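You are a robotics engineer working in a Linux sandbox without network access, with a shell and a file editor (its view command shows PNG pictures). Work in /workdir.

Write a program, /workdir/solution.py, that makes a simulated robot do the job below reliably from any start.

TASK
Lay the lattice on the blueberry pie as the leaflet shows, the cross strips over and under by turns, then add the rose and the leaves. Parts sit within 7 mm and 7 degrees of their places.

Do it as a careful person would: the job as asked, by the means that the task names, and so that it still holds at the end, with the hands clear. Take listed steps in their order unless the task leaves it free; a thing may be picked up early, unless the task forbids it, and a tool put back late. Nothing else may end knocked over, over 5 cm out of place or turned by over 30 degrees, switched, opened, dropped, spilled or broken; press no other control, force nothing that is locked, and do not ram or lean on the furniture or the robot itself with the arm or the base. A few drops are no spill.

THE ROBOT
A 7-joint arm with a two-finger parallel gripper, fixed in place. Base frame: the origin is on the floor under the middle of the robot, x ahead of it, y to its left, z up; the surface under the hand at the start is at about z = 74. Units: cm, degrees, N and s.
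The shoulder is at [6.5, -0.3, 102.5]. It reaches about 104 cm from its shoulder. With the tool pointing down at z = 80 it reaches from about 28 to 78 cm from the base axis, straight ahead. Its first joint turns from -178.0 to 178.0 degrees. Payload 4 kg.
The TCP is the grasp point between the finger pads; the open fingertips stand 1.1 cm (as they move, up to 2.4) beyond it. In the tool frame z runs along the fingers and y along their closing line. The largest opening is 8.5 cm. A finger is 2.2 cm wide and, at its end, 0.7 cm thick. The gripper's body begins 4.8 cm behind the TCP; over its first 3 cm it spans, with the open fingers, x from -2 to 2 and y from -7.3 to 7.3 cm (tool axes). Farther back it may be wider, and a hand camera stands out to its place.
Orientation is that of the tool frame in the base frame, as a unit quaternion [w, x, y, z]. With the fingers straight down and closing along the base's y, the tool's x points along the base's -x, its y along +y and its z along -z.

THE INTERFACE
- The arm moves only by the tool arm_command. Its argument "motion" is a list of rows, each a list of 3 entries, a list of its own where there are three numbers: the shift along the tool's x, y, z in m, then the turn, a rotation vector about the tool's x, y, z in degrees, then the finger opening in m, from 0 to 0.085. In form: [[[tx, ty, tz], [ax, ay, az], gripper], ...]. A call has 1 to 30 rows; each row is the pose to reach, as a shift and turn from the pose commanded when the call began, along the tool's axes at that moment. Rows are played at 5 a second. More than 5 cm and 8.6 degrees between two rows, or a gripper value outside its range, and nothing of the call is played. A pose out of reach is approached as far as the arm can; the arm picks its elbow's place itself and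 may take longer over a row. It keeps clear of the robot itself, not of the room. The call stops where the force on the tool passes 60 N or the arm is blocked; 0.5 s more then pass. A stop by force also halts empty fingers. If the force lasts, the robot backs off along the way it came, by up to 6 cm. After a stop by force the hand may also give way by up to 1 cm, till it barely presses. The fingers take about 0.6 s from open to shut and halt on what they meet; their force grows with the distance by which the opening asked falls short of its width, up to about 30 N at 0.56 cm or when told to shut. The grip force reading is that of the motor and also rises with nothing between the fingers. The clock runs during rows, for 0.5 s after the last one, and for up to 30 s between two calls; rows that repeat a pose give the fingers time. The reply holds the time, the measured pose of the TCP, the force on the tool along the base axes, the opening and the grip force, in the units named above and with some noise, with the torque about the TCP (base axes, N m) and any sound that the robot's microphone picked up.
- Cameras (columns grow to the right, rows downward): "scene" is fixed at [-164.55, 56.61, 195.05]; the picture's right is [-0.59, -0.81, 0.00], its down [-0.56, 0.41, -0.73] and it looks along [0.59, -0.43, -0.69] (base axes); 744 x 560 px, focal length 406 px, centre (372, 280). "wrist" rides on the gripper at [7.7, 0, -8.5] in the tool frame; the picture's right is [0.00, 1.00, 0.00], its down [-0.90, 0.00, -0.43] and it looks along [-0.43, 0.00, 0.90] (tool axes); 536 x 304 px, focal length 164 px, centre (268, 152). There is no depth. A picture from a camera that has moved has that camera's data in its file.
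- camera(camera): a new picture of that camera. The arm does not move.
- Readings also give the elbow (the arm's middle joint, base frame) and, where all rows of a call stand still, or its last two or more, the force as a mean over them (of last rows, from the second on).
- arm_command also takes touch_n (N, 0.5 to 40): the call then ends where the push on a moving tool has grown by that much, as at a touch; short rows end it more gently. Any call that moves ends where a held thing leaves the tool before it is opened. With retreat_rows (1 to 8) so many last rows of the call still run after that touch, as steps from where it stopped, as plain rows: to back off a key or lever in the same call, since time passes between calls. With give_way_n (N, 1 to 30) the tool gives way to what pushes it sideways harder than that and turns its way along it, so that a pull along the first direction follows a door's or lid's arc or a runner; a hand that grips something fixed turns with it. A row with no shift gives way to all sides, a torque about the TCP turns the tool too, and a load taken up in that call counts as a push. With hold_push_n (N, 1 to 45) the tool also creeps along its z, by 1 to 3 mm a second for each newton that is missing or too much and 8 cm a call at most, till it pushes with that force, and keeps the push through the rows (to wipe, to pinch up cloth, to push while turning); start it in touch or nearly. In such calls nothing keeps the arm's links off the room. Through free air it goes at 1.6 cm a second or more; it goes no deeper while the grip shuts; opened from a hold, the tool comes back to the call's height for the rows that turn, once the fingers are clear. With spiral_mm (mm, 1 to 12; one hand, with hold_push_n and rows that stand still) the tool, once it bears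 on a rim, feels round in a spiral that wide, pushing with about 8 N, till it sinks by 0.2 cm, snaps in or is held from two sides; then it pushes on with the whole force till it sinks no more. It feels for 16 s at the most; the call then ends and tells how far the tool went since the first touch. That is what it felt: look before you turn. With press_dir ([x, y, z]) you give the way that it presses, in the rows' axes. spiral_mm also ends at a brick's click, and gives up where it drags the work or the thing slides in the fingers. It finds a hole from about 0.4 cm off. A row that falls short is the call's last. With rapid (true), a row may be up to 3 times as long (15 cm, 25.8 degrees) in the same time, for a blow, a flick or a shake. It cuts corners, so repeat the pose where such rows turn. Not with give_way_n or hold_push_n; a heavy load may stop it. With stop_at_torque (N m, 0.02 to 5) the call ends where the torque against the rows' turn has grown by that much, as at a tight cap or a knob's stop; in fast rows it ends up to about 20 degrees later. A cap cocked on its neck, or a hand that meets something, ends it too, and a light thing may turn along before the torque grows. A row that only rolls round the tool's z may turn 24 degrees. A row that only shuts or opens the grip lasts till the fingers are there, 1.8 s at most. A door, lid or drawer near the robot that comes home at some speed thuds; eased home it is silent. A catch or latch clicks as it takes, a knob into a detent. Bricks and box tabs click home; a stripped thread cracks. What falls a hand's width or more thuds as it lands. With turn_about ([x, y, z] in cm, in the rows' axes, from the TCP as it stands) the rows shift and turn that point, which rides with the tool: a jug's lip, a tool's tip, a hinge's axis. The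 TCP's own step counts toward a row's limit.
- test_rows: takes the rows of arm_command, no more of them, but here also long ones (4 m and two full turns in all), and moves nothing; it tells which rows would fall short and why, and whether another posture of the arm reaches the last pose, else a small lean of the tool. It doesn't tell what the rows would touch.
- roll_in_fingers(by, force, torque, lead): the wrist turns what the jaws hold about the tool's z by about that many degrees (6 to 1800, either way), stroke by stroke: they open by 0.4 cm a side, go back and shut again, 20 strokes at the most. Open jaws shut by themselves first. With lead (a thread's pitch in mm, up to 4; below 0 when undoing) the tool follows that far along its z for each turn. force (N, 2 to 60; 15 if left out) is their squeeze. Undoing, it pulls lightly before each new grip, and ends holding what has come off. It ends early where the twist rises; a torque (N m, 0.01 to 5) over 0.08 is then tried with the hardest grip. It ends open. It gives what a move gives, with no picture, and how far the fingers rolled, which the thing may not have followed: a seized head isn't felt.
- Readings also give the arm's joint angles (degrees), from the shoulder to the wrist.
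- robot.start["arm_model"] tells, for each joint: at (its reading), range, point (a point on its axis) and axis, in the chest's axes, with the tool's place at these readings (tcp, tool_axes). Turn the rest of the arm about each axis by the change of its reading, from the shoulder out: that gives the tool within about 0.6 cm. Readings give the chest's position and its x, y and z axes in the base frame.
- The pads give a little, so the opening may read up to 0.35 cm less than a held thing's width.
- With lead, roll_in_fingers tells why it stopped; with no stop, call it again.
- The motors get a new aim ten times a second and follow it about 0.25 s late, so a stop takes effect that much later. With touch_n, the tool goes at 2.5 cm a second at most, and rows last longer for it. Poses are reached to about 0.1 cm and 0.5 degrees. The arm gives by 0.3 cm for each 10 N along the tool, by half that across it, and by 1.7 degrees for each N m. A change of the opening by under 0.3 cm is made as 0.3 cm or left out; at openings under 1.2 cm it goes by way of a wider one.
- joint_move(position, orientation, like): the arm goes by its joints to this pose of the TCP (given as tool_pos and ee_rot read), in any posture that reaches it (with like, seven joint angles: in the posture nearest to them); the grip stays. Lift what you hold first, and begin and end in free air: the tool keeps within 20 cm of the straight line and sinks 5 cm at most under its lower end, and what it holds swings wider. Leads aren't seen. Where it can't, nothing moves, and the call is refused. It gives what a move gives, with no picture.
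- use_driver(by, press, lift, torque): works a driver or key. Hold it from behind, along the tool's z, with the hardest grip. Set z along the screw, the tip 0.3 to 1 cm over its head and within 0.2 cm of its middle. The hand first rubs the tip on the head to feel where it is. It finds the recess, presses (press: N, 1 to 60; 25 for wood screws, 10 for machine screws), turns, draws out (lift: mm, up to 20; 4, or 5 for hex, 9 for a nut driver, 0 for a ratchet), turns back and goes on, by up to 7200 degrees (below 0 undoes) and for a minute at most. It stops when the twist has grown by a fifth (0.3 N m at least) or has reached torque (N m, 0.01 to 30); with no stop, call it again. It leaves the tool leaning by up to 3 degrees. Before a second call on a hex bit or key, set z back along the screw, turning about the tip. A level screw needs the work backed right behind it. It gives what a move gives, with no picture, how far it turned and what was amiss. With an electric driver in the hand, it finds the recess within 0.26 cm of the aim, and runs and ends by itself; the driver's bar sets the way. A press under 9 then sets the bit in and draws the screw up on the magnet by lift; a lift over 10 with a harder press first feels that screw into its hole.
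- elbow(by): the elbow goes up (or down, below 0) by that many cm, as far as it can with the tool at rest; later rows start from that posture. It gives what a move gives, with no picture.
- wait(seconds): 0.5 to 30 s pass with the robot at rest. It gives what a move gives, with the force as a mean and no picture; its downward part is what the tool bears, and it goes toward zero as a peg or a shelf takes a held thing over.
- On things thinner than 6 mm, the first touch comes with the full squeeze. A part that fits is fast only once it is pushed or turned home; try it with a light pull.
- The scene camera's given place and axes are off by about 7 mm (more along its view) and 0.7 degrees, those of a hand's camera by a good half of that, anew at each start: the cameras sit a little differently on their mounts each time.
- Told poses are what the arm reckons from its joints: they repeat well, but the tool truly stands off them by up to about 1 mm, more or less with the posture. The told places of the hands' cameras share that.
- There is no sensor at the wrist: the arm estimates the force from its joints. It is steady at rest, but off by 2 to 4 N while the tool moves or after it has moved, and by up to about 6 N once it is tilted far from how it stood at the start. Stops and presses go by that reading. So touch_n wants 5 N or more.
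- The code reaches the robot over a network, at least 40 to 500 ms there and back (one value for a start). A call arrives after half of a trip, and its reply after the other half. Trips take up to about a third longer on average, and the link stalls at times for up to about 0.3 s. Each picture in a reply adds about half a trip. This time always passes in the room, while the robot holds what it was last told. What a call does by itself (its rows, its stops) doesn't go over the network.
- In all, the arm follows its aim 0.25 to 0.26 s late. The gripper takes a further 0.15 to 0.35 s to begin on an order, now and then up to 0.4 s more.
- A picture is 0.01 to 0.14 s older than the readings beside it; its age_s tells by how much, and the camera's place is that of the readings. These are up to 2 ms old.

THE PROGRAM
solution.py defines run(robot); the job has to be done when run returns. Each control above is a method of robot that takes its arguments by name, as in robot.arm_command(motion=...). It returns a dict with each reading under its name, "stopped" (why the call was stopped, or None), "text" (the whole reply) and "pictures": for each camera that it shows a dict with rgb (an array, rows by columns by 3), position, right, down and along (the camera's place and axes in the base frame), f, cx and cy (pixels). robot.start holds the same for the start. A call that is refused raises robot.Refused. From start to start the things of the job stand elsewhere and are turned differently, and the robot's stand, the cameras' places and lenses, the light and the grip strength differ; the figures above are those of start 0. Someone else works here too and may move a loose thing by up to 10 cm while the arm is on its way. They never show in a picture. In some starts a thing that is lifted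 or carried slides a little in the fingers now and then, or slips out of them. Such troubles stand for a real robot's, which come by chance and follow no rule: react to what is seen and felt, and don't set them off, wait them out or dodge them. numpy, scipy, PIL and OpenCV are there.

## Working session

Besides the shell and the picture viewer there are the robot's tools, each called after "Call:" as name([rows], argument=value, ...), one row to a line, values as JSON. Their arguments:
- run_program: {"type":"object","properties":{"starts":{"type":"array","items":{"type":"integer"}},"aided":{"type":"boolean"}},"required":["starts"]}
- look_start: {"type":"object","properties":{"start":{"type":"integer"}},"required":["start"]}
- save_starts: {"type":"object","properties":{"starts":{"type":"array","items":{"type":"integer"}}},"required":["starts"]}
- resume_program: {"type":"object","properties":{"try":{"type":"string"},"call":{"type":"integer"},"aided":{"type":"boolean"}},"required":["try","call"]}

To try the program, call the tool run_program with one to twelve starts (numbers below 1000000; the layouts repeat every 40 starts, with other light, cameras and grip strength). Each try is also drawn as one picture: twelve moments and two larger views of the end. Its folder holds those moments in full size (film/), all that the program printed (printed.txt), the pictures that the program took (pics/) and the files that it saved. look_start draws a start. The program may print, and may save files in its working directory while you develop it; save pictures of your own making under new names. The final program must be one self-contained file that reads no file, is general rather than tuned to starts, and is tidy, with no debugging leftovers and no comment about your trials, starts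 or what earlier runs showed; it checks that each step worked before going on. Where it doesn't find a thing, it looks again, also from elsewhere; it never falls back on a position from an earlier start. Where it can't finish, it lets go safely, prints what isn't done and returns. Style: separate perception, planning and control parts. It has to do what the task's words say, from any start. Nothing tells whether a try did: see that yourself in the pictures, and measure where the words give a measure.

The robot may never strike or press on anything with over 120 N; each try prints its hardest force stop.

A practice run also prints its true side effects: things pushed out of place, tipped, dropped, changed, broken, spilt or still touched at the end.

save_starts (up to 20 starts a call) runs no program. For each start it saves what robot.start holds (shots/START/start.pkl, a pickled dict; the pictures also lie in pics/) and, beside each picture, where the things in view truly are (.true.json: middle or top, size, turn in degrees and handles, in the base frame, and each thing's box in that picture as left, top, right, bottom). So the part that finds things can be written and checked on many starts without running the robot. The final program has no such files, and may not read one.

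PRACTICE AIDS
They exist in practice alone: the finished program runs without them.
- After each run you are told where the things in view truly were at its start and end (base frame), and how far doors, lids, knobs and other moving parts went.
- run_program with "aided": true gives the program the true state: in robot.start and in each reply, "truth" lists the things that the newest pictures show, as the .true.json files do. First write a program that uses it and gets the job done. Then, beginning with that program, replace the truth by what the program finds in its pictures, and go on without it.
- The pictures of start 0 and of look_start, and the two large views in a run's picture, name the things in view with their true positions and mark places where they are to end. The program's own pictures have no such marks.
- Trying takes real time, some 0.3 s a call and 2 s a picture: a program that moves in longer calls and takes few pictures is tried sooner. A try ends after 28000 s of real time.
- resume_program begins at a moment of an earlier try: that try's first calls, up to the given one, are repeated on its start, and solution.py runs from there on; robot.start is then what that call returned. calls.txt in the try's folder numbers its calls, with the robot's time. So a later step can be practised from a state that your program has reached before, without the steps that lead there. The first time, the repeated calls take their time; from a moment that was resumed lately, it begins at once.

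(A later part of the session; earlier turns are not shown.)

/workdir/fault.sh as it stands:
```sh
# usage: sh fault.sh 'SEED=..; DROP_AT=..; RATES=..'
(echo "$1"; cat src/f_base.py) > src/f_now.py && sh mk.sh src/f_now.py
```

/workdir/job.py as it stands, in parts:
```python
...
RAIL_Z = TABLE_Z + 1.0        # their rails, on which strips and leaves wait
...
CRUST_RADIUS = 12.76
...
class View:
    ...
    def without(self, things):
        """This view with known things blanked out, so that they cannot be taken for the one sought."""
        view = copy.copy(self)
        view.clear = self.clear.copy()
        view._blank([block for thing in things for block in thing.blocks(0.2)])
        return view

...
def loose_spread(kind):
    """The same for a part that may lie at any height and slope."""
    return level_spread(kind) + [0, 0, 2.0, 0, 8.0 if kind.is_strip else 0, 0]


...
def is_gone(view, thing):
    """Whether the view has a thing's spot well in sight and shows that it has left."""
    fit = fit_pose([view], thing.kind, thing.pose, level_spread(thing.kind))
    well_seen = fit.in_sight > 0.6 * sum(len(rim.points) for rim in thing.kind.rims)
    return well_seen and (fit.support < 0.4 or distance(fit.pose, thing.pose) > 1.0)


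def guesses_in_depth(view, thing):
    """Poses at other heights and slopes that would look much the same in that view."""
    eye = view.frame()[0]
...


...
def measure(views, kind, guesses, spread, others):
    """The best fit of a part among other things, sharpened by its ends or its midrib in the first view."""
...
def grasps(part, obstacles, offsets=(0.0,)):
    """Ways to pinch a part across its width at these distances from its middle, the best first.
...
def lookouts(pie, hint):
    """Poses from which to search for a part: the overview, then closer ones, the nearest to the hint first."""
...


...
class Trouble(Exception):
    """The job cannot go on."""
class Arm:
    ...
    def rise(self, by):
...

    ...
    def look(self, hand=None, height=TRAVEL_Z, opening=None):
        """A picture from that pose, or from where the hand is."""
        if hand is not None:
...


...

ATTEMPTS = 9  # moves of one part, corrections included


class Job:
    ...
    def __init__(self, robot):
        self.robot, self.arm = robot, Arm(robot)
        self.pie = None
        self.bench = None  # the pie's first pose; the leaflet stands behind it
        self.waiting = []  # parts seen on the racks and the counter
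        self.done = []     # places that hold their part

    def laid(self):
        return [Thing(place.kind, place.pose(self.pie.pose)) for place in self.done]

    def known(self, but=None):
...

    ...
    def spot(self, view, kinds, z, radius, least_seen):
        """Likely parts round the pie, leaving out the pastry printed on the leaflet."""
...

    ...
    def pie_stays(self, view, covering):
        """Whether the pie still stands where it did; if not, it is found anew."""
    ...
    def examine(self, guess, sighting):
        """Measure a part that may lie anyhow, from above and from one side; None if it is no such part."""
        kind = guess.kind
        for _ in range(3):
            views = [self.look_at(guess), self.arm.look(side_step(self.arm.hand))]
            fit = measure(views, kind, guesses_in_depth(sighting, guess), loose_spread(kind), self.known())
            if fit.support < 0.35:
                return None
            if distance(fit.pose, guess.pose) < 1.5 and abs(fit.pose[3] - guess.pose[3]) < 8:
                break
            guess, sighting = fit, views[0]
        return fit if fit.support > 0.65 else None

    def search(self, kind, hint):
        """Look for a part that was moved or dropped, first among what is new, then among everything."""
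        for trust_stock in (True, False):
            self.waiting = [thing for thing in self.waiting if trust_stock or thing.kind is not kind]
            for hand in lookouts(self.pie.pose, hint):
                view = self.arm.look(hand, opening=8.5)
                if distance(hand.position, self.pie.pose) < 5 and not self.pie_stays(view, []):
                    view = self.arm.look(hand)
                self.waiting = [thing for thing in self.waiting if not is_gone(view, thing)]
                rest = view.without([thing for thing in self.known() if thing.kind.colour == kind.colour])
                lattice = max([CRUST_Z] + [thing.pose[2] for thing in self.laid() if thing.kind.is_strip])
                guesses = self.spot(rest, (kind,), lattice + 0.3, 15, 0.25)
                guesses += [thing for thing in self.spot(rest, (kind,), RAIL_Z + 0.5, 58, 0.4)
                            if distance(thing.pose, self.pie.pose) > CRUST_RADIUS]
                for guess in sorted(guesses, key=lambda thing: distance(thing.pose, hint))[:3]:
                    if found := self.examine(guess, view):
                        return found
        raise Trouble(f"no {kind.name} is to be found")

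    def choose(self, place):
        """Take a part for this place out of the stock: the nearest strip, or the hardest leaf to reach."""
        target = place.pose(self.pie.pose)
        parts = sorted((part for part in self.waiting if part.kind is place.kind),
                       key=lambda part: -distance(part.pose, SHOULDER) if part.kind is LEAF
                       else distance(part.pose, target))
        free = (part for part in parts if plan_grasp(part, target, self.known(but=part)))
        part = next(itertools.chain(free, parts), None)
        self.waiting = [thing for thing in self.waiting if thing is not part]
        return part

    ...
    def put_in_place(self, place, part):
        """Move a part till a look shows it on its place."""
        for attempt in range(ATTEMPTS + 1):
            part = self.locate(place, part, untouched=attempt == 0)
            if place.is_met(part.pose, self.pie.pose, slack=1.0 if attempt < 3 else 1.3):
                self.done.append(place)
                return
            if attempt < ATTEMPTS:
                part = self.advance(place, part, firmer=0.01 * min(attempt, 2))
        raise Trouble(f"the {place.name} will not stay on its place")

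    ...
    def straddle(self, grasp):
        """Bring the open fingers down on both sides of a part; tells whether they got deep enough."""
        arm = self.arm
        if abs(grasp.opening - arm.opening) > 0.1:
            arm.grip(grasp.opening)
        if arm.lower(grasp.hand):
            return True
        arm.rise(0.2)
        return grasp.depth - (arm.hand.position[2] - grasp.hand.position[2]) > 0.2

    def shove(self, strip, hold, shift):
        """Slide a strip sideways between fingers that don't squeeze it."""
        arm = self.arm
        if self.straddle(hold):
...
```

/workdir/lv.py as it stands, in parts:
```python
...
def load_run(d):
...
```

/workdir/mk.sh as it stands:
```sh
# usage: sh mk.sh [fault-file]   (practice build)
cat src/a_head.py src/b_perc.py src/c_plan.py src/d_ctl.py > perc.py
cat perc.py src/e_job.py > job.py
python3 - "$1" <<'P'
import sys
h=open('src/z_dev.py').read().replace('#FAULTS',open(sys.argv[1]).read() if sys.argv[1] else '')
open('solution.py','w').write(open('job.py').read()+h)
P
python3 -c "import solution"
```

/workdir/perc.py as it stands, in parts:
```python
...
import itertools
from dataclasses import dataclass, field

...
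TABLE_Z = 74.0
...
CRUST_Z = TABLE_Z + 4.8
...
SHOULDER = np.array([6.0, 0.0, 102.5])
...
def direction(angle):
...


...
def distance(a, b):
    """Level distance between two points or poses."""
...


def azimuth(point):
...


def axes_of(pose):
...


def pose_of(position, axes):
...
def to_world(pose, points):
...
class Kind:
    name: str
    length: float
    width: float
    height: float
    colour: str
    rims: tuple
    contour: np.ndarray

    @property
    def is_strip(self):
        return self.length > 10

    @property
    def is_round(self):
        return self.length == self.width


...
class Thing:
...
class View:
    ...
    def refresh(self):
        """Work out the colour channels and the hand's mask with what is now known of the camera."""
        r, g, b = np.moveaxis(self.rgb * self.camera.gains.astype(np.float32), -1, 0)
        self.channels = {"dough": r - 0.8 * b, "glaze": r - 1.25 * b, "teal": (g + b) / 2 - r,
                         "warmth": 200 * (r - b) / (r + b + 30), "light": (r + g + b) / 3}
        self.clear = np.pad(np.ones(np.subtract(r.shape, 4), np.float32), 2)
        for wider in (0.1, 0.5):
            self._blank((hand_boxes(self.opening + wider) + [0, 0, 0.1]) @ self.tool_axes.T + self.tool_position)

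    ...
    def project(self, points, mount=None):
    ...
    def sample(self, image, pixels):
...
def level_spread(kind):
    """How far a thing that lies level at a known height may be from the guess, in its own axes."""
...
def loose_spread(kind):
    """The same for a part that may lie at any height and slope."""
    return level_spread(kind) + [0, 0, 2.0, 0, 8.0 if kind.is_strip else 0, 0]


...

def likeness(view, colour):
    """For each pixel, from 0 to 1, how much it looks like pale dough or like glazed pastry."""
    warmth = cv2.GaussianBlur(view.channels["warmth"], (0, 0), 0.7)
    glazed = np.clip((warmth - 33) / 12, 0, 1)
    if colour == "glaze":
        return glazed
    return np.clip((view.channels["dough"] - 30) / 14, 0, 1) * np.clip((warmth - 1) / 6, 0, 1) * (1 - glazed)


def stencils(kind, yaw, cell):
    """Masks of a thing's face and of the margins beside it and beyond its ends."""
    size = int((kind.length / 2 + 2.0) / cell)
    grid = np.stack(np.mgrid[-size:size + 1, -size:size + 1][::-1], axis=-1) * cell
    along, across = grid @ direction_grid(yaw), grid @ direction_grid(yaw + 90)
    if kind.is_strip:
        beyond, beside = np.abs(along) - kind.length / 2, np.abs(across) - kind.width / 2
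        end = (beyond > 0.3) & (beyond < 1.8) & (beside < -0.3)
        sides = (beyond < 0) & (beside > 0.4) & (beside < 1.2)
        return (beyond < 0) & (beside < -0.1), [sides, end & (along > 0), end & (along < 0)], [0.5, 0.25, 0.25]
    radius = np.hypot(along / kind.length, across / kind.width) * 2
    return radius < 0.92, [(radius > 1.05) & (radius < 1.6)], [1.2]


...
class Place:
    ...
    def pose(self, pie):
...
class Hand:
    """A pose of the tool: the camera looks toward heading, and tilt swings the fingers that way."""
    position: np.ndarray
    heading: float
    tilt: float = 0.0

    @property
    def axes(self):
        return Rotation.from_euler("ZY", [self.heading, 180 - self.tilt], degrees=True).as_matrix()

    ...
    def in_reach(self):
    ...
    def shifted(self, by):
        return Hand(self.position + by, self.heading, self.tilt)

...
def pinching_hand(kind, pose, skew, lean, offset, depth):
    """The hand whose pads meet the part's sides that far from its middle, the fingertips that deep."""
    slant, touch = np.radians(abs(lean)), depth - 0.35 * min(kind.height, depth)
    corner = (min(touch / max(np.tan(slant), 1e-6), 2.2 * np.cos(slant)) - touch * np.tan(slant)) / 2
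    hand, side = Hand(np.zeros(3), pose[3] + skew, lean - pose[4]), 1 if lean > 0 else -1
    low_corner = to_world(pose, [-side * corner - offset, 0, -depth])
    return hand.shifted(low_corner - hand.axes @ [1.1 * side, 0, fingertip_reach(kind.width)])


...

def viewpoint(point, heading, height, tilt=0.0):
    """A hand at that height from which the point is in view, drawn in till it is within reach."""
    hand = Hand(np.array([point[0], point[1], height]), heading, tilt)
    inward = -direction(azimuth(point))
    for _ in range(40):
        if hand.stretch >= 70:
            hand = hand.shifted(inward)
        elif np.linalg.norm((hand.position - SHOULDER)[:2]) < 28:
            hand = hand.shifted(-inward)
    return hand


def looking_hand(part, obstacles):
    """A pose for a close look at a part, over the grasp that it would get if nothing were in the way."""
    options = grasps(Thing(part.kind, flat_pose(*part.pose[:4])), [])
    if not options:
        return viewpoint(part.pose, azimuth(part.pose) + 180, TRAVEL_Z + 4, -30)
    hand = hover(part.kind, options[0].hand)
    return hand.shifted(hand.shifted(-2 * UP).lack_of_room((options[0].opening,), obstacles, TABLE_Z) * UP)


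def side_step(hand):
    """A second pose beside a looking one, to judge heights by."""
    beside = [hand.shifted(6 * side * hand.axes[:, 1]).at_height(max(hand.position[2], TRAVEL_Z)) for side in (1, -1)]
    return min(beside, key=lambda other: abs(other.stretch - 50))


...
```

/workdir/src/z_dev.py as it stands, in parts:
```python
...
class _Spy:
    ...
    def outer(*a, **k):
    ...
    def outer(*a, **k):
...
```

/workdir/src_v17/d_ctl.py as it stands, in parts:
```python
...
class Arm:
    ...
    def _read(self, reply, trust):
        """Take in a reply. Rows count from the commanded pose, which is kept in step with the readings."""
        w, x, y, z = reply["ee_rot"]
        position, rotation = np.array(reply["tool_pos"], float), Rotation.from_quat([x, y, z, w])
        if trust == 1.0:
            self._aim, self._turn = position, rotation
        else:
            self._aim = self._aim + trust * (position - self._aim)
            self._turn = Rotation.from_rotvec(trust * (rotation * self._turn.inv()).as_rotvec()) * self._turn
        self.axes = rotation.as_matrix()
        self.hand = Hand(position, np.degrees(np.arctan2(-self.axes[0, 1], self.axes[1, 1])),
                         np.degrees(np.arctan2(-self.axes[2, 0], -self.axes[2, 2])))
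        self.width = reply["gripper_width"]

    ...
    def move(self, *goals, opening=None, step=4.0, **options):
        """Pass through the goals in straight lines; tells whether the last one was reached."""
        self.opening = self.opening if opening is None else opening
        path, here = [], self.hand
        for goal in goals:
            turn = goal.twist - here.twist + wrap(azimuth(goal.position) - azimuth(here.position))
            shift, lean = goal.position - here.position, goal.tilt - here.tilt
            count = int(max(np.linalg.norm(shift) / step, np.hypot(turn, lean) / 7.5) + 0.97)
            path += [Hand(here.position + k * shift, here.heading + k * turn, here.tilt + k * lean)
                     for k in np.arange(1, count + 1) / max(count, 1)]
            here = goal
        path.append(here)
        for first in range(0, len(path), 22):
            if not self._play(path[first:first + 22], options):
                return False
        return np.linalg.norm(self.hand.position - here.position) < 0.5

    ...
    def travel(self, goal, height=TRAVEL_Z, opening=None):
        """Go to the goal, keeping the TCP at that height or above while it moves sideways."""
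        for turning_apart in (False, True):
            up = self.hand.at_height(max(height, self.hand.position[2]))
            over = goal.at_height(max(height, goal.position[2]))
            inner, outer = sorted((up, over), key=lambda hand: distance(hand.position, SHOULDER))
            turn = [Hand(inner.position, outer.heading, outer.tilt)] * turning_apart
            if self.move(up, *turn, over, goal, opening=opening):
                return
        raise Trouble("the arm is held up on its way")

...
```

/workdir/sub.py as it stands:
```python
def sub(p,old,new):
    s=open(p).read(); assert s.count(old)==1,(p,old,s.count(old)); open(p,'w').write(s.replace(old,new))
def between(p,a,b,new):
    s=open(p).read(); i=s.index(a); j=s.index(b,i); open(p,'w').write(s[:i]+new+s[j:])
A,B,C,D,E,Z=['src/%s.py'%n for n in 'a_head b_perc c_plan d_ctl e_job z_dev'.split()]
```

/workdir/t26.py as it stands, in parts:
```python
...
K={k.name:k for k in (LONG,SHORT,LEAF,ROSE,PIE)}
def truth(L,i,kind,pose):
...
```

```bash
cd /workdir && cp -r src src_v18 && cat > /tmp/e1.py <<'E'
from sub import *
# colour
sub(B,'''                         "warmth": 200 * (r - b) / (r + b + 30), "light": (r + g + b) / 3}''',
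'''                         "warmth": 200 * (r - b) / (r + b + 30), "yellow": (g - b) / np.maximum(r - b, 5),
                         "light": (r + g + b) / 3}''')
between(B,'def likeness','def stencils','''def likeness(view, colour):
    """For each pixel, from 0 to 1, how much it looks like pale dough or like glazed pastry."""
    warmth, yellow = (cv2.GaussianBlur(view.channels[name], (0, 0), 0.7) for name in ("warmth", "yellow"))
    glazed = np.clip((warmth - 33) / 12, 0, 1)
    pale = np.clip((view.channels["dough"] - 30) / 14, 0, 1) * np.clip((warmth - 1) / 6, 0, 1) * (1 - glazed)
    return (glazed if colour == "glaze" else pale) * np.clip((yellow - 0.3) / 0.15, 0, 1)


def is_plausible(view, thing):
    """Whether a thing has the colour of its kind and lies at a height where a part can rest."""
    kind = thing.kind
    face = np.linspace([-0.3 * kind.length, 0.2 * kind.width, 0], [0.3 * kind.length, -0.2 * kind.width, 0], 20)
    pixels = view.project(to_world(thing.pose, face))
    like, seen = view.sample(likeness(view, kind.colour), pixels), view.sample(view.clear, pixels)
    return TABLE_Z < thing.pose[2] < CRUST_Z + 4.5 and np.sum(like * seen) > 0.4 * np.sum(seen)


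''')
sub(B,'[0, 0, 2.0, 0, 8.0 if kind.is_strip else 0, 0]','([0, 0, 2.0, 0, 0, 0] if kind.is_round else [0, 0, 2.0, 0, 8.0, 12.0])')
sub(B,'''    return level_spread(kind) + ([0, 0, 2.0, 0, 0, 0] if kind.is_round else [0, 0, 2.0, 0, 8.0, 12.0])''',
'''    return level_spread(kind) + ([0, 0, 2.0, 0, 0, 0] if kind.is_round else [0, 0, 2.0, 0, 8.0, 12.0])''')
# hand with roll
between(C,'''    """A pose of the tool: the camera''','''    @property
    def twist''','''    """A pose of the tool: the camera looks toward heading, tilt swings the fingers that way and roll aside."""
    position: np.ndarray
    heading: float
    tilt: float = 0.0
    roll: float = 0.0

    @staticmethod
    def with_axes(position, axes):
        heading, pitch, roll = pose_of(position, axes * [-1, 1, -1])[3:]
        return Hand(position, heading, -pitch, roll)

    @property
    def axes(self):
        return axes_of([*self.position, self.heading, -self.tilt, self.roll]) * [-1, 1, -1]

''')
sub(C,'return Hand(self.position + by, self.heading, self.tilt)','return replace(self, position=self.position + by)')
sub(A,'from dataclasses import dataclass, field','from dataclasses import dataclass, field, replace')
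sub(C,'''    hand, side = Hand(np.zeros(3), pose[3] + skew, lean - pose[4]), 1 if lean > 0 else -1
''','''    hand, side = Hand.with_axes(np.zeros(3), axes_of(pose) @ Hand(np.zeros(3), skew, lean).axes), 1 if lean > 0 else -1
''')
between(C,'def viewpoint','def looking_hand','''def within_reach(hand):
    """That pose, moved level toward or away from the robot till the arm has room for it."""
    inward = -direction(azimuth(hand.position))
    for _ in range(40):
        if hand.stretch >= 70:
            hand = hand.shifted(inward)
        elif distance(hand.position, SHOULDER) < 28:
            hand = hand.shifted(-inward)
    return hand


def viewpoint(point, heading, height, tilt=0.0):
    """A hand at that height from which the point is in view."""
    return within_reach(Hand(np.array([point[0], point[1], height]), heading, tilt))


''')
sub(C,'''    return min(beside, key=lambda other: abs(other.stretch - 50))''','''    other = min(beside, key=lambda other: abs(other.stretch - 50))
    return other if other.in_reach() else within_reach(other)''')
sub(D,'''        self.hand = Hand(position, np.degrees(np.arctan2(-self.axes[0, 1], self.axes[1, 1])),
                         np.degrees(np.arctan2(-self.axes[2, 0], -self.axes[2, 2])))
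''','''        self.hand = Hand.with_axes(position, self.axes)
''')
between(D,'''            shift, lean = goal''','''            here = goal''','''            shift, turns = goal.position - here.position, np.array([turn, goal.tilt - here.tilt, goal.roll - here.roll])
            count = int(max(np.linalg.norm(shift) / step, np.linalg.norm(turns) / 7.5) + 0.97)
            path += [Hand(here.position + k * shift, *([here.heading, here.tilt, here.roll] + k * turns))
                     for k in np.arange(1, count + 1) / max(count, 1)]
''')
sub(D,'[Hand(inner.position, outer.heading, outer.tilt)]','[replace(outer, position=inner.position)]')
E
python3 /tmp/e1.py && grep -n "self.axes" src/d_ctl.py
```

```text
25:        self.axes = rotation.as_matrix()
26:        self.hand = Hand.with_axes(position, self.axes)
86:        return View(picture, self.camera, self.hand.position, self.axes, self.width)
```

```bash
cd /workdir && cat > /tmp/e2.py <<'E'
from sub import *
sub(D,'''        self.axes = rotation.as_matrix()
        self.hand = Hand.with_axes(position, self.axes)
        self.width = reply["gripper_width"]''','''        self.hand, self.width = Hand.with_axes(position, rotation.as_matrix()), reply["gripper_width"]''')
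sub(D,'self.hand.position, self.axes, self.width','self.hand.position, self.hand.axes, self.width')
sub(E,'''ATTEMPTS = 9  # moves of one part, corrections included
''','''ATTEMPTS = 9  # moves of one part, corrections included
BUMPS = 3     # times that the fingers may land on something on their way down to one part
''')
sub(E,'''        self.done = []     # places that hold their part
''','''        self.done = []     # places that hold their part
        self.bumps = 0
''')
between(E,'''            fit = measure(views, kind, guesses_in_depth''','''    def choose''','''            fit = measure(views, kind, guesses_in_depth(sighting, guess), loose_spread(kind), self.known())
            if fit.support < 0.35:
                return None
            if distance(fit.pose, guess.pose) < 1.5 and abs(fit.pose[3] - guess.pose[3]) < 8:
                break
            guess, sighting = fit, views[0]
        fit.pose[5] *= abs(fit.pose[5]) > 7  # a smaller roll is within the noise
        return fit if fit.support > 0.65 and is_plausible(views[0], fit) else None

    def candidates(self, view, kind):
        """What might be a part of this kind, on the pie or round it, and is not accounted for."""
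        rest = view.without([thing for thing in self.known() if thing.kind.colour == kind.colour])
        lattice = max([CRUST_Z] + [thing.pose[2] for thing in self.laid() if thing.kind.is_strip])
        around = self.spot(rest, (kind,), RAIL_Z + 0.5, 52, 0.4)
        return (self.spot(rest, (kind,), lattice + 0.3, 15, 0.25)
                + [thing for thing in around if distance(thing.pose, self.pie.pose) > CRUST_RADIUS])

    def search(self, kind, hint):
        """Look for a part that was moved or dropped, first among what is new, then among everything."""
        refuted = []
        for trust_stock in (True, False):
            self.waiting = [thing for thing in self.waiting if trust_stock or thing.kind is not kind]
            for hand in lookouts(self.pie.pose, hint):
                view = self.arm.look(hand, opening=8.5)
                if distance(hand.position, self.pie.pose) < 5 and not self.pie_stays(view, []):
                    view = self.arm.look(hand)
                self.waiting = [thing for thing in self.waiting if not is_gone(view, thing)]
                guesses = [guess for guess in self.candidates(view, kind) if grasps(guess, [])
                           and sum(distance(guess.pose, spot) < 2 for spot in refuted) < 2]
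                for guess in sorted(guesses, key=lambda thing: distance(thing.pose, hint))[:3]:
                    if found := self.examine(guess, view):
                        return found
                    refuted.append(guess.pose)
        raise Trouble(f"no {kind.name} is to be found")

''')
sub(E,'''        """Move a part till a look shows it on its place."""
''','''        """Move a part till a look shows it on its place."""
        self.bumps = 0
''')
sub(E,'''        arm.rise(0.2)
        return grasp.depth - (arm.hand.position[2] - grasp.hand.position[2]) > 0.2
''','''        arm.rise(0.2)
        self.bumps += 1
        if self.bumps >= BUMPS:
            raise Trouble("the fingers keep landing on something")
        return grasp.depth - (arm.hand.position[2] - grasp.hand.position[2]) > 0.2
''')
E
python3 /tmp/e2.py && sh mk.sh && awk 'length>120{print FILENAME": "FNR}' job.py; cat t17.py | head -40; cat src/f_now.py | head -3
```

```text
from job import *
import json,glob,time
from t13 import pie_of
K={'long':LONG,'short':SHORT,'pastry leaf':LEAF}
class R: start=dict(ee_rot=[0,0,1,0],tool_pos=[30,0,100],gripper_width=8.5)
for d in sorted(glob.glob('runs/01[12]_*')+glob.glob('runs/007_start[03678]')):
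    i=int(d.split('start')[1]); T=json.load(open(glob.glob(f'shots/{i}/pics/*scene*.true.json')[0]))['things']
    j=Job(R); j.pie=Thing(PIE,pie_of(d)); t0=time.time()
    j.waiting=[Thing(k,flat_pose(*t['centre'][:2],75.5,t['yaw'])) for t in T for n,k in K.items() if t['name'].startswith(n)]+[Thing(ROSE,flat_pose(*to_world(j.pie.pose,[0,18,0])[:2],75.4,0))]
    out=[]
    for pl in leaflet_places():
        p=j.choose(pl)
        if p is None: out.append('NONE'); continue
        tg=pl.pose(j.pie.pose); g=plan_grasp(p,tg,j.known()); h=held_pose(p.kind,p.pose,g.hand); l=laying_hand(p.kind,h,tg,j.known())
        drop=l.pose_in_world(h)[2]-tg[2]; g2=plan_grasp(Thing(p.kind,tg),tg,j.known())
        if g.hand.tilt or p.kind is ROSE or g.depth<.79 or not g2 or abs(drop-.37)>.02 or g2.depth<.42: out.append('%s t%d s%d d%.2f dr%.2f re%s'%(p.kind.name[:2],g.hand.tilt,wrap(g.hand.heading-p.pose[3],180)*(p.kind is LEAF),g.depth,drop,g2 and round(g2.depth,2)))
        j.done.append(pl)
    print(i,round(time.time()-t0,1),' | '.join(out))
SEED=2; DROP_AT=(0.1,0.95); RATES=dict(strip=dict(drop=.25),deco=dict(drop=.5))
_RNG = None
def _rng(j):
```

```bash
cd /workdir && cat > /tmp/e3.py <<'E'
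from sub import *
between(E,'''        self.bumps += 1
''','''    def shove''','''        if grasp.depth - (arm.hand.position[2] - grasp.hand.position[2]) > 0.2:
            return True
        self.bumps += 1
        if self.bumps == BUMPS:
            raise Trouble("the fingers keep landing on something")
        return False

''')
E
python3 /tmp/e3.py && sh mk.sh && cat > t28.py <<'E'
from t26 import *
import collections
C=collections.Counter()
for d in sorted(glob.glob('runs/01[568]_*')):
    L=load_run(d[5:])
    for e in L['events']:
        if e[0] not in('examine','locate'): continue
        kind=K[e[2]]; tr=truth(L,e[1][0],kind,e[3]); real=bool(tr and distance(tr[0]['centre'],e[3])<0.6)
        p=is_plausible(L['V'](e[1][0]),Thing(kind,e[3])); C[e[0],real,bool(p)]+=1
        if real and not p or (e[0]=='examine' and p and not real): print(d[5:],e[0],e[1],kind.name,real,np.round(e[3],1))
print(C)
E
python3 t28.py; python3 t17.py 2>&1 | cut -c1-200 | head -8
```

```text
015_start3 locate [9] short strip True [ 41.3 -25.6  75.5  -0.9   0.    0. ]
015_start3 examine [46, 47] short strip False [ 45.2  -0.2  79.6  45.  -13.5   0. ]
015_start7 examine [48, 49] short strip False [ 37.2  43.6  80.7 123.9   3.8   0. ]
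015_start7 examine [50, 51] short strip False [ 37.   44.   80.6 124.    2.9   0. ]
018_start0 examine [102, 103] leaf False [  2.8  92.6  75.6 120.3   0.    0. ]
018_start7 examine [51, 52] long strip False [17.5 53.5 74.5 41.4  0.5  0. ]
018_start7 examine [55, 56] long strip False [17.3 53.8 74.6 40.7  0.3  0. ]
018_start9 examine [138, 139] leaf False [ 63.   68.1  77.3 195.9   0.    0. ]
018_start9 examine [140, 141] leaf False [ 62.9  68.1  75.4 199.    0.    0. ]
018_start9 examine [166, 167] leaf False [61.2 67.9 75.  -1.8  0.   0. ]
Counter({('locate', True, True): 680, ('examine', True, True): 93, ('examine', False, False): 50, ('locate', False, False): 28, ('locate', False, True): 16, ('examine', False, True): 9, ('locate', True, False): 1})
0 1.3 sh t-2 s0 d0.80 dr0.37 re0.43 | ro t0 s0 d1.15 dr0.06 re1.15 | le t-33 s0 d0.80 dr0.37 re0.42 | le t-21 s0 d0.80 dr0.37 re0.42 | le t-5 s0 d0.80 dr0.37 re0.42
3 1.2 ro t0 s0 d1.15 dr0.06 re1.15
6 1.3 ro t5 s0 d1.15 dr0.06 re1.15
7 1.3 ro t0 s0 d1.15 dr0.06 re1.15 | le t-18 s0 d0.80 dr0.37 re0.42 | le t-5 s0 d0.80 dr0.37 re0.42
8 1.2 ro t0 s0 d1.15 dr0.23 re1.15 | le t-9 s0 d0.80 dr0.37 re0.42
1 1.3 sh t-5 s0 d0.80 dr0.37 re0.43 | ro t0 s0 d1.15 dr0.23 re1.15 | le t-39 s0 d0.80 dr0.37 re0.42 | le t-27 s0 d0.80 dr0.37 re0.42 | le t-11 s0 d0.80 dr0.37 re0.42
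2 1.2 ro t2 s0 d1.15 dr0.06 re1.15
4 1.3 ro t0 s0 d1.15 dr0.06 re1.15 | le t-24 s0 d0.80 dr0.37 re0.42 | le t-14 s0 d0.80 dr0.37 re0.42 | le t-11 s0 d0.80 dr0.37 re0.42 | le t-2 s0 d0.80 dr0.37 re0.42
```

```bash
cd /workdir && sh fault.sh "SEED=2; DROP_AT=(0.1,0.95); RATES=dict(strip=dict(drop=.25),deco=dict(drop=.5))"
```

```text
(no output)
```

Call:
run_program(starts=[0,3,6,7,9,16,18,19], aided=true)

```text
start 0: the program ran to its end; ended at 519 s after 397 calls; force stops 0; side effects: none; picture: runs/019_start0/film.png
truly, at the start (base frame, cm): short frozen strip middle [58.1, 16.9, 75.2], turned 41.0 degrees; long frozen strip middle [51.6, 24.4, 75.2], turned 41.0 degrees; short frozen strip middle [54.9, 20.7, 75.2], turned 41.0 degrees; short frozen strip middle [-0.9, 71.9, 75.2], turned 45.0 degrees; long frozen strip middle [48.3, 28.2, 75.2], turned 41.0 degrees; long frozen strip middle [45.0, 31.9, 75.2], turned 41.0 degrees; long frozen strip middle [6.2, 64.8, 75.2], turned 45.0 degrees; short frozen strip middle [2.6, 68.4, 75.2], turned 45.0 degrees; long frozen strip middle [9.7, 61.3, 75.2], turned 45.0 degrees; long frozen strip middle [13.3, 57.8, 75.2], turned 45.0 degrees; pastry leaf middle [12.7, 82.0, 75.2], turned -45.0 degrees; pastry leaf middle [18.0, 76.8, 75.2], turned -45.0 degrees; pastry leaf middle [23.3, 71.6, 75.2], turned -45.0 degrees; pastry leaf middle [59.3, 41.1, 75.2], turned -49.0 degrees; pastry leaf middle [64.2, 35.5, 75.2], turned -49.0 degrees; pastry leaf middle [69.1, 29.9, 75.2], turned -49.0 degrees
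truly, at the end (base frame, cm): short frozen strip middle [25.6, 41.9, 79.5], turned 135.0 degrees; long frozen strip middle [34.9, 45.0, 80.0], turned 45.0 degrees; short frozen strip middle [38.1, 41.9, 79.0], turned 45.0 degrees; short frozen strip middle [37.9, 54.3, 79.5], turned 135.0 degrees; long frozen strip middle [35.0, 51.1, 79.5], turned 135.0 degrees; long frozen strip middle [31.8, 48.0, 79.5], turned 135.0 degrees; long frozen strip middle [28.7, 51.2, 80.0], turned 45.0 degrees; short frozen strip middle [25.6, 54.3, 79.0], turned 45.0 degrees; long frozen strip middle [28.8, 45.0, 79.5], turned 135.0 degrees; long frozen strip middle [31.7, 48.1, 79.0], turned 45.0 degrees; pastry leaf middle [35.0, 44.9, 80.5], turned -45.0 degrees; pastry leaf middle [28.7, 51.2, 80.5], turned -47.0 degrees; pastry leaf middle [39.6, 49.6, 80.5], turned -169.0 degrees; pastry leaf middle [24.1, 46.5, 80.5], turned 12.0 degrees; pastry leaf middle [30.3, 40.3, 80.5], turned 78.0 degrees; pastry leaf middle [33.4, 55.8, 80.5], turned -101.0 degrees
The lattice, the rose and the leaves are in place.
lost@11 search@13 exam@14 shove exam@20 lost@35 exam@37 lost@54 search@56 exam@57 lost@64 search@66 exam@67 lost@90 search@92 exam@93 lost@102 search@104 exam@105 | cpu 36 pics 123

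start 3: the program ran to its end; ended at 615 s after 372 calls; force stops 0; side effects: none; picture: runs/019_start3/film.png
truly, at the start (base frame, cm): short frozen strip middle [41.2, -30.6, 75.2], turned -1.0 degrees; long frozen strip middle [41.4, -20.6, 75.2], turned -1.0 degrees; short frozen strip middle [41.3, -25.6, 75.2], turned -1.0 degrees; short frozen strip middle [40.0, 52.8, 75.2], turned 1.0 degrees; long frozen strip middle [41.4, -15.6, 75.2], turned -1.0 degrees; long frozen strip middle [41.5, -10.6, 75.2], turned -1.0 degrees; long frozen strip middle [40.2, 42.8, 75.2], turned 1.0 degrees; short frozen strip middle [40.1, 47.8, 75.2], turned 1.0 degrees; long frozen strip middle [40.4, 37.8, 75.2], turned 1.0 degrees; long frozen strip middle [40.5, 32.8, 75.2], turned 1.0 degrees; pastry leaf middle [56.8, 50.7, 75.2], turned -89.0 degrees; pastry leaf middle [57.0, 43.3, 75.2], turned -89.0 degrees; pastry leaf middle [57.2, 35.9, 75.2], turned -89.0 degrees; pastry leaf middle [58.3, -13.4, 75.2], turned -91.0 degrees; pastry leaf middle [58.2, -20.8, 75.2], turned -91.0 degrees; pastry leaf middle [58.0, -28.2, 75.2], turned -91.0 degrees
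truly, at the end (base frame, cm): short frozen strip middle [37.7, 11.5, 79.5], turned 90.0 degrees; long frozen strip middle [46.6, 7.1, 80.0], turned 0.0 degrees; short frozen strip middle [46.6, 2.7, 79.0], turned 0.0 degrees; short frozen strip middle [55.3, 11.5, 79.5], turned 90.0 degrees; long frozen strip middle [42.1, 11.4, 79.5], turned 90.0 degrees; long frozen strip middle [46.6, 11.5, 79.5], turned 90.0 degrees; long frozen strip middle [46.6, 15.9, 80.0], turned 0.0 degrees; short frozen strip middle [46.6, 20.3, 79.0], turned 0.0 degrees; long frozen strip middle [50.9, 11.5, 79.5], turned 90.0 degrees; long frozen strip middle [46.5, 11.5, 79.0], turned 0.0 degrees; pastry leaf middle [46.5, 7.1, 80.5], turned -88.0 degrees; pastry leaf middle [46.5, 15.9, 80.5], turned -91.0 degrees; pastry leaf middle [53.2, 7.1, 80.5], turned 145.0 degrees; pastry leaf middle [40.0, 15.9, 80.5], turned -32.0 degrees; pastry leaf middle [39.9, 7.2, 80.5], turned 33.0 degrees; pastry leaf middle [53.1, 15.9, 80.5], turned 33.0 degrees
The lattice, the rose and the leaves are in place.
lost@7 search@9 exam@11 slid@42 exam@44 lost@58 exam@60 search@62 exam@70 lost@83 search@85 exam@86 lost@97 search@99 exam@100 | cpu 33 pics 116

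start 6: the program ran to its end; ended at 385 s after 294 calls; force stops 0; side effects: none; picture: runs/019_start6/film.png
truly, at the start (base frame, cm): short frozen strip middle [39.8, -39.6, 75.2], turned -1.0 degrees; long frozen strip middle [40.0, -29.6, 75.2], turned -1.0 degrees; short frozen strip middle [39.9, -34.6, 75.2], turned -1.0 degrees; short frozen strip middle [44.2, 42.0, 75.2], turned 1.0 degrees; long frozen strip middle [40.1, -24.6, 75.2], turned -1.0 degrees; long frozen strip middle [40.2, -19.6, 75.2], turned -1.0 degrees; long frozen strip middle [44.4, 32.0, 75.2], turned 1.0 degrees; short frozen strip middle [44.3, 37.0, 75.2], turned 1.0 degrees; long frozen strip middle [44.4, 27.0, 75.2], turned 1.0 degrees; long frozen strip middle [44.5, 22.0, 75.2], turned 1.0 degrees; pastry leaf middle [61.0, 39.6, 75.2], turned -89.0 degrees; pastry leaf middle [61.1, 32.2, 75.2], turned -89.0 degrees; pastry leaf middle [61.3, 24.8, 75.2], turned -89.0 degrees; pastry leaf middle [57.0, -22.5, 75.2], turned -91.0 degrees; pastry leaf middle [56.8, -29.9, 75.2], turned -91.0 degrees; pastry leaf middle [56.7, -37.3, 75.2], turned -91.0 degrees
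truly, at the end (base frame, cm): short frozen strip middle [37.8, 1.6, 79.5], turned 90.0 degrees; long frozen strip middle [46.6, -2.9, 80.0], turned 0.0 degrees; short frozen strip middle [46.5, -7.3, 79.0], turned 0.0 degrees; short frozen strip middle [55.3, 1.5, 79.5], turned 90.0 degrees; long frozen strip middle [42.2, 1.5, 79.5], turned 90.0 degrees; long frozen strip middle [46.5, 1.5, 79.5], turned 90.0 degrees; long frozen strip middle [46.5, 5.9, 80.0], turned 0.0 degrees; short frozen strip middle [46.6, 10.3, 79.0], turned 0.0 degrees; long frozen strip middle [50.9, 1.5, 79.5], turned 90.0 degrees; long frozen strip middle [46.5, 1.4, 79.0], turned 0.0 degrees; pastry leaf middle [46.6, -2.9, 80.5], turned 89.0 degrees; pastry leaf middle [46.4, 5.9, 80.5], turned -91.0 degrees; pastry leaf middle [53.2, 5.9, 80.5], turned -147.0 degrees; pastry leaf middle [40.0, 5.9, 80.5], turned -33.0 degrees; pastry leaf middle [39.9, -2.9, 80.5], turned 33.0 degrees; pastry leaf middle [53.2, -2.8, 80.5], turned -32.0 degrees
The lattice, the rose and the leaves are in place.
lost@55 search@57 exam@58 lost@69 search@71 exam@72 | cpu 18 pics 88

start 7: the program ran to its end; ended at 72 s after 31 calls; force stops 0; side effects: none; picture: runs/019_start7/film.png
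truly, at the start (base frame, cm): short frozen strip middle [58.2, 8.8, 75.2], turned 45.0 degrees; long frozen strip middle [51.1, 15.8, 75.2], turned 45.0 degrees; short frozen strip middle [54.6, 12.3, 75.2], turned 45.0 degrees; short frozen strip middle [1.4, 67.7, 75.2], turned 43.0 degrees; long frozen strip middle [47.5, 19.4, 75.2], turned 45.0 degrees; long frozen strip middle [44.0, 22.9, 75.2], turned 45.0 degrees; long frozen strip middle [8.3, 60.4, 75.2], turned 43.0 degrees; short frozen strip middle [4.9, 64.0, 75.2], turned 43.0 degrees; long frozen strip middle [11.8, 56.8, 75.2], turned 43.0 degrees; long frozen strip middle [15.2, 53.2, 75.2], turned 43.0 degrees; pastry leaf middle [15.4, 77.3, 75.2], turned -47.0 degrees; pastry leaf middle [20.5, 72.0, 75.2], turned -47.0 degrees; pastry leaf middle [25.6, 66.6, 75.2], turned -47.0 degrees; pastry leaf middle [57.6, 33.0, 75.2], turned -45.0 degrees; pastry leaf middle [62.9, 27.8, 75.2], turned -45.0 degrees; pastry leaf middle [68.1, 22.6, 75.2], turned -45.0 degrees
truly, at the end (base frame, cm): short frozen strip middle [58.2, 8.8, 75.2], turned 45.0 degrees; long frozen strip middle [51.1, 15.8, 75.2], turned 45.0 degrees; short frozen strip middle [54.6, 12.3, 75.2], turned 45.0 degrees; short frozen strip middle [1.4, 67.7, 75.2], turned 43.0 degrees; long frozen strip middle [47.5, 19.4, 75.2], turned 45.0 degrees; long frozen strip middle [44.0, 22.9, 75.2], turned 45.0 degrees; long frozen strip middle [8.3, 60.4, 75.2], turned 43.0 degrees; short frozen strip middle [4.9, 64.0, 75.2], turned 43.0 degrees; long frozen strip middle [11.8, 56.8, 75.2], turned 43.0 degrees; long frozen strip middle [17.9, 52.4, 74.7], turned 44.0 degrees; pastry leaf middle [15.4, 77.3, 75.2], turned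 -47.0 degrees; pastry leaf middle [20.5, 72.0, 75.2], turned -47.0 degrees; pastry leaf middle [25.6, 66.6, 75.2], turned -47.0 degrees; pastry leaf middle [57.6, 33.0, 75.2], turned -45.0 degrees; pastry rose middle [26.5, 20.1, 74.7], turned -118.0 degrees; blueberry pie middle [31.8, 41.0, 76.4], turned -45.0 degrees
Not done: bottom strip at (0.0, 0.0), bottom strip at (-8.8, 0.0), bottom strip at (8.8, 0.0), cross strip at (0.0, 0.0), cross strip at (0.0, -4.4), cross strip at (0.0, 4.4), cross strip at (0.0, -8
lost@7 search@9 exam@10 | cpu 20 pics 13

start 9: the program ran to its end; ended at 527 s after 331 calls; force stops 0; side effects: none; picture: runs/019_start9/film.png
truly, at the start (base frame, cm): short frozen strip middle [44.1, -24.8, 75.2], turned 2.0 degrees; long frozen strip middle [43.8, -14.8, 75.2], turned 2.0 degrees; short frozen strip middle [43.9, -19.8, 75.2], turned 2.0 degrees; short frozen strip middle [45.1, 57.6, 75.2], turned 2.0 degrees; long frozen strip middle [43.6, -9.8, 75.2], turned 2.0 degrees; long frozen strip middle [43.5, -4.8, 75.2], turned 2.0 degrees; long frozen strip middle [45.4, 47.6, 75.2], turned 2.0 degrees; short frozen strip middle [45.3, 52.6, 75.2], turned 2.0 degrees; long frozen strip middle [45.5, 42.6, 75.2], turned 2.0 degrees; long frozen strip middle [45.7, 37.6, 75.2], turned 2.0 degrees; pastry leaf middle [62.0, 55.5, 75.2], turned -88.0 degrees; pastry leaf middle [62.2, 48.1, 75.2], turned -88.0 degrees; pastry leaf middle [62.4, 40.7, 75.2], turned -88.0 degrees; pastry leaf middle [60.3, -6.9, 75.2], turned -88.0 degrees; pastry leaf middle [60.6, -14.3, 75.2], turned -88.0 degrees; pastry leaf middle [60.8, -21.7, 75.2], turned -88.0 degrees
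truly, at the end (base frame, cm): short frozen strip middle [42.6, 16.5, 79.5], turned 91.0 degrees; long frozen strip middle [51.6, 12.1, 80.0], turned 0.0 degrees; short frozen strip middle [51.6, 7.7, 79.0], turned 0.0 degrees; short frozen strip middle [60.3, 16.5, 79.5], turned 90.0 degrees; long frozen strip middle [47.1, 16.5, 79.5], turned 90.0 degrees; long frozen strip middle [51.5, 16.5, 79.5], turned 90.0 degrees; long frozen strip middle [51.4, 20.9, 80.0], turned 1.0 degrees; short frozen strip middle [51.5, 25.2, 79.0], turned 0.0 degrees; long frozen strip middle [55.9, 16.4, 79.5], turned 90.0 degrees; long frozen strip middle [51.5, 16.5, 79.0], turned 0.0 degrees; pastry leaf middle [51.6, 12.1, 80.5], turned -90.0 degrees; pastry leaf middle [51.5, 21.0, 80.5], turned -90.0 degrees; pastry leaf middle [58.5, 13.9, 80.3], turned 155.0 degrees; pastry leaf middle [44.9, 20.8, 80.5], turned -34.0 degrees; pastry leaf middle [49.9, -3.3, 75.0], turned -90.0 degrees; pastry leaf middle [58.5, -2.4, 74.8], turned 45.0 degrees
Not done: leaf at (-4.4, -6.6), leaf at (4.4, -6.6), leaf at (-4.4, 6.6)
lost@43 search@45 exam@46 lost@52 exam@54 lost@57 search@59 exam@62 lost@77 search@79 exam@80 lost@85 search@87 exam@88 lost@93 search@95 exam@96 | cpu 25 pics 106

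start 16: the program ran to its end; ended at 641 s after 460 calls; force stops 0; side effects: none; picture: runs/019_start16/film.png
truly, at the start (base frame, cm): short frozen strip middle [60.8, 4.1, 75.2], turned 50.0 degrees; long frozen strip middle [53.2, 10.6, 75.2], turned 50.0 degrees; short frozen strip middle [57.0, 7.3, 75.2], turned 50.0 degrees; short frozen strip middle [2.1, 62.6, 75.2], turned 44.0 degrees; long frozen strip middle [49.4, 13.8, 75.2], turned 50.0 degrees; long frozen strip middle [45.6, 17.1, 75.2], turned 50.0 degrees; long frozen strip middle [9.0, 55.4, 75.2], turned 44.0 degrees; short frozen strip middle [5.6, 59.0, 75.2], turned 44.0 degrees; long frozen strip middle [12.5, 51.8, 75.2], turned 44.0 degrees; long frozen strip middle [16.0, 48.2, 75.2], turned 44.0 degrees; pastry leaf middle [21.1, 67.1, 75.2], turned -46.0 degrees; pastry leaf middle [26.3, 61.8, 75.2], turned -46.0 degrees; pastry leaf middle [58.5, 28.2, 75.2], turned -40.0 degrees; pastry leaf middle [64.1, 23.4, 75.2], turned -40.0 degrees; pastry leaf middle [69.7, 18.6, 75.2], turned -40.0 degrees; pastry rose middle [24.6, 23.8, 74.7], turned 68.0 degrees
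truly, at the end (base frame, cm): short frozen strip middle [29.1, 31.3, 79.5], turned 135.0 degrees; long frozen strip middle [38.5, 34.4, 80.0], turned 45.0 degrees; short frozen strip middle [41.5, 31.4, 79.0], turned 45.0 degrees; short frozen strip middle [41.6, 43.8, 79.5], turned 135.0 degrees; long frozen strip middle [32.3, 34.4, 79.5], turned 135.0 degrees; long frozen strip middle [35.4, 37.4, 79.5], turned 135.0 degrees; long frozen strip middle [32.2, 40.7, 80.0], turned 46.0 degrees; short frozen strip middle [29.2, 43.8, 79.0], turned 45.0 degrees; long frozen strip middle [38.5, 40.6, 79.5], turned 135.0 degrees; long frozen strip middle [35.3, 37.5, 79.0], turned 45.0 degrees; pastry leaf middle [38.5, 34.4, 80.5], turned -45.0 degrees; pastry leaf middle [30.4, 45.3, 79.8], turned -48.0 degrees; pastry leaf middle [36.9, 45.3, 80.5], turned -100.0 degrees; pastry leaf middle [27.6, 36.0, 80.5], turned 11.0 degrees; pastry leaf middle [37.3, 29.0, 80.0], turned 63.0 degrees; pastry leaf middle [43.1, 39.2, 80.5], turned 13.0 degrees
Not done: leaf at (4.4, 0.0), leaf at (-4.4, 6.6)
lost@11 search@13 exam@14 shove exam@18 shove exam@22 lost@33 search@35 exam@36 lost@43 search@45 exam@46 lost@59 search@61 exam@62 stop lost@69 search@71 exam@72 slid@77 lost@85 search@87 exam@88 lost@94 search@96 exam@97 lost@104 search@106 exam@107 lost@114 search@116 exam@117 lost@130 search@132 | cpu 56 pics 143

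start 18: the program ran to its end; ended at 538 s after 325 calls; force stops 0; side effects: none; picture: runs/019_start18/film.png
truly, at the start (base frame, cm): short frozen strip middle [58.9, 5.2, 75.2], turned 46.0 degrees; long frozen strip middle [51.7, 12.1, 75.2], turned 46.0 degrees; short frozen strip middle [55.3, 8.6, 75.2], turned 46.0 degrees; short frozen strip middle [4.8, 63.1, 75.2], turned 47.0 degrees; long frozen strip middle [48.1, 15.6, 75.2], turned 46.0 degrees; long frozen strip middle [44.5, 19.0, 75.2], turned 46.0 degrees; long frozen strip middle [12.1, 56.2, 75.2], turned 47.0 degrees; short frozen strip middle [8.4, 59.6, 75.2], turned 47.0 degrees; long frozen strip middle [15.7, 52.8, 75.2], turned 47.0 degrees; long frozen strip middle [19.4, 49.4, 75.2], turned 47.0 degrees; pastry leaf middle [18.1, 73.6, 75.2], turned -43.0 degrees; pastry leaf middle [23.5, 68.5, 75.2], turned -43.0 degrees; pastry leaf middle [29.0, 63.5, 75.2], turned -43.0 degrees; pastry leaf middle [58.0, 29.3, 75.2], turned -44.0 degrees; pastry leaf middle [63.4, 24.2, 75.2], turned -44.0 degrees; pastry leaf middle [68.7, 19.1, 75.2], turned -44.0 degrees
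truly, at the end (base frame, cm): short frozen strip middle [29.1, 31.3, 79.5], turned 134.0 degrees; long frozen strip middle [38.6, 34.4, 80.0], turned 45.0 degrees; short frozen strip middle [41.6, 31.3, 79.0], turned 45.0 degrees; short frozen strip middle [41.6, 43.8, 79.5], turned 135.0 degrees; long frozen strip middle [32.3, 34.4, 79.5], turned 135.0 degrees; long frozen strip middle [35.4, 37.5, 79.5], turned 135.0 degrees; long frozen strip middle [32.2, 40.6, 80.0], turned 45.0 degrees; short frozen strip middle [29.2, 43.7, 79.0], turned 45.0 degrees; long frozen strip middle [38.4, 40.6, 79.5], turned 135.0 degrees; long frozen strip middle [35.4, 37.5, 79.0], turned 45.0 degrees; pastry leaf middle [38.5, 34.4, 80.5], turned -47.0 degrees; pastry leaf middle [32.2, 40.7, 80.5], turned -46.0 degrees; pastry leaf middle [40.4, 43.9, 80.0], turned -146.0 degrees; pastry leaf middle [27.6, 35.9, 80.5], turned 12.0 degrees; pastry leaf middle [33.7, 29.7, 80.5], turned 80.0 degrees; pastry leaf middle [36.9, 45.3, 80.5], turned 79.0 degrees
Not done: leaf at (-4.4, -6.6)
lost@15 search@17 exam@18 lost@29 search@31 exam@32 lost@61 search@63 exam@64 lost@79 search@81 exam@82 | cpu 29 pics 100

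start 19: the program ran to its end; ended at 302 s after 197 calls; force stops 0; side effects: none; picture: runs/019_start19/film.png
truly, at the start (base frame, cm): short frozen strip middle [37.2, -35.5, 75.2], turned 5.0 degrees; long frozen strip middle [36.4, -25.5, 75.2], turned 5.0 degrees; short frozen strip middle [36.8, -30.5, 75.2], turned 5.0 degrees; short frozen strip middle [34.1, 46.3, 75.2], turned -1.0 degrees; long frozen strip middle [36.0, -20.6, 75.2], turned 5.0 degrees; long frozen strip middle [35.6, -15.6, 75.2], turned 5.0 degrees; long frozen strip middle [33.9, 36.3, 75.2], turned -1.0 degrees; short frozen strip middle [34.0, 41.3, 75.2], turned -1.0 degrees; long frozen strip middle [33.8, 31.3, 75.2], turned -1.0 degrees; long frozen strip middle [33.7, 26.3, 75.2], turned -1.0 degrees; pastry leaf middle [50.8, 43.3, 75.2], turned -91.0 degrees; pastry leaf middle [50.7, 35.9, 75.2], turned -91.0 degrees; pastry leaf middle [50.5, 28.5, 75.2], turned -91.0 degrees; pastry leaf middle [52.5, -16.8, 75.2], turned -85.0 degrees; pastry leaf middle [53.1, -24.2, 75.2], turned -85.0 degrees; pastry leaf middle [53.7, -31.6, 75.2], turned -85.0 degrees
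truly, at the end (base frame, cm): short frozen strip middle [37.2, -35.5, 75.2], turned 5.0 degrees; long frozen strip middle [36.4, -25.5, 75.2], turned 5.0 degrees; short frozen strip middle [41.6, -2.4, 79.0], turned 0.0 degrees; short frozen strip middle [45.6, 20.3, 78.9], turned 60.0 degrees; long frozen strip middle [37.2, 6.4, 79.5], turned 90.0 degrees; long frozen strip middle [41.5, 6.4, 79.5], turned 90.0 degrees; long frozen strip middle [33.9, 36.3, 75.2], turned -1.0 degrees; short frozen strip middle [41.5, 15.3, 79.0], turned 1.0 degrees; long frozen strip middle [47.2, 6.6, 79.5], turned 99.0 degrees; long frozen strip middle [41.5, 6.5, 79.0], turned 0.0 degrees; pastry leaf middle [50.7, 35.9, 75.2], turned -91.0 degrees; pastry leaf middle [50.6, 28.8, 75.2], turned -89.0 degrees; pastry leaf middle [52.5, -16.8, 75.2], turned -85.0 degrees; pastry leaf middle [53.1, -24.2, 75.2], turned -85.0 degrees; pastry leaf middle [53.7, -31.6, 75.2], turned -85.0 degrees; pastry rose middle [23.4, -7.7, 74.7], turned -93.0 degrees
Not done: cross strip at (0.0, -8.8), cross strip at (0.0, 8.8), top strip at (-4.4, 0.0), top strip at (4.4, 0.0), rose at (0.0, 0.0), leaf at (-4.4, 0.0), leaf at (4.4, 0.0), leaf at (-4.4, -6.6), l
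lost@7 search@9 exam@10 lost@21 search@23 exam@24 lost@31 search@33 exam@34 lost@51 search@53 exam@54 lost@60 exam@62 | cpu 37 pics 65
```

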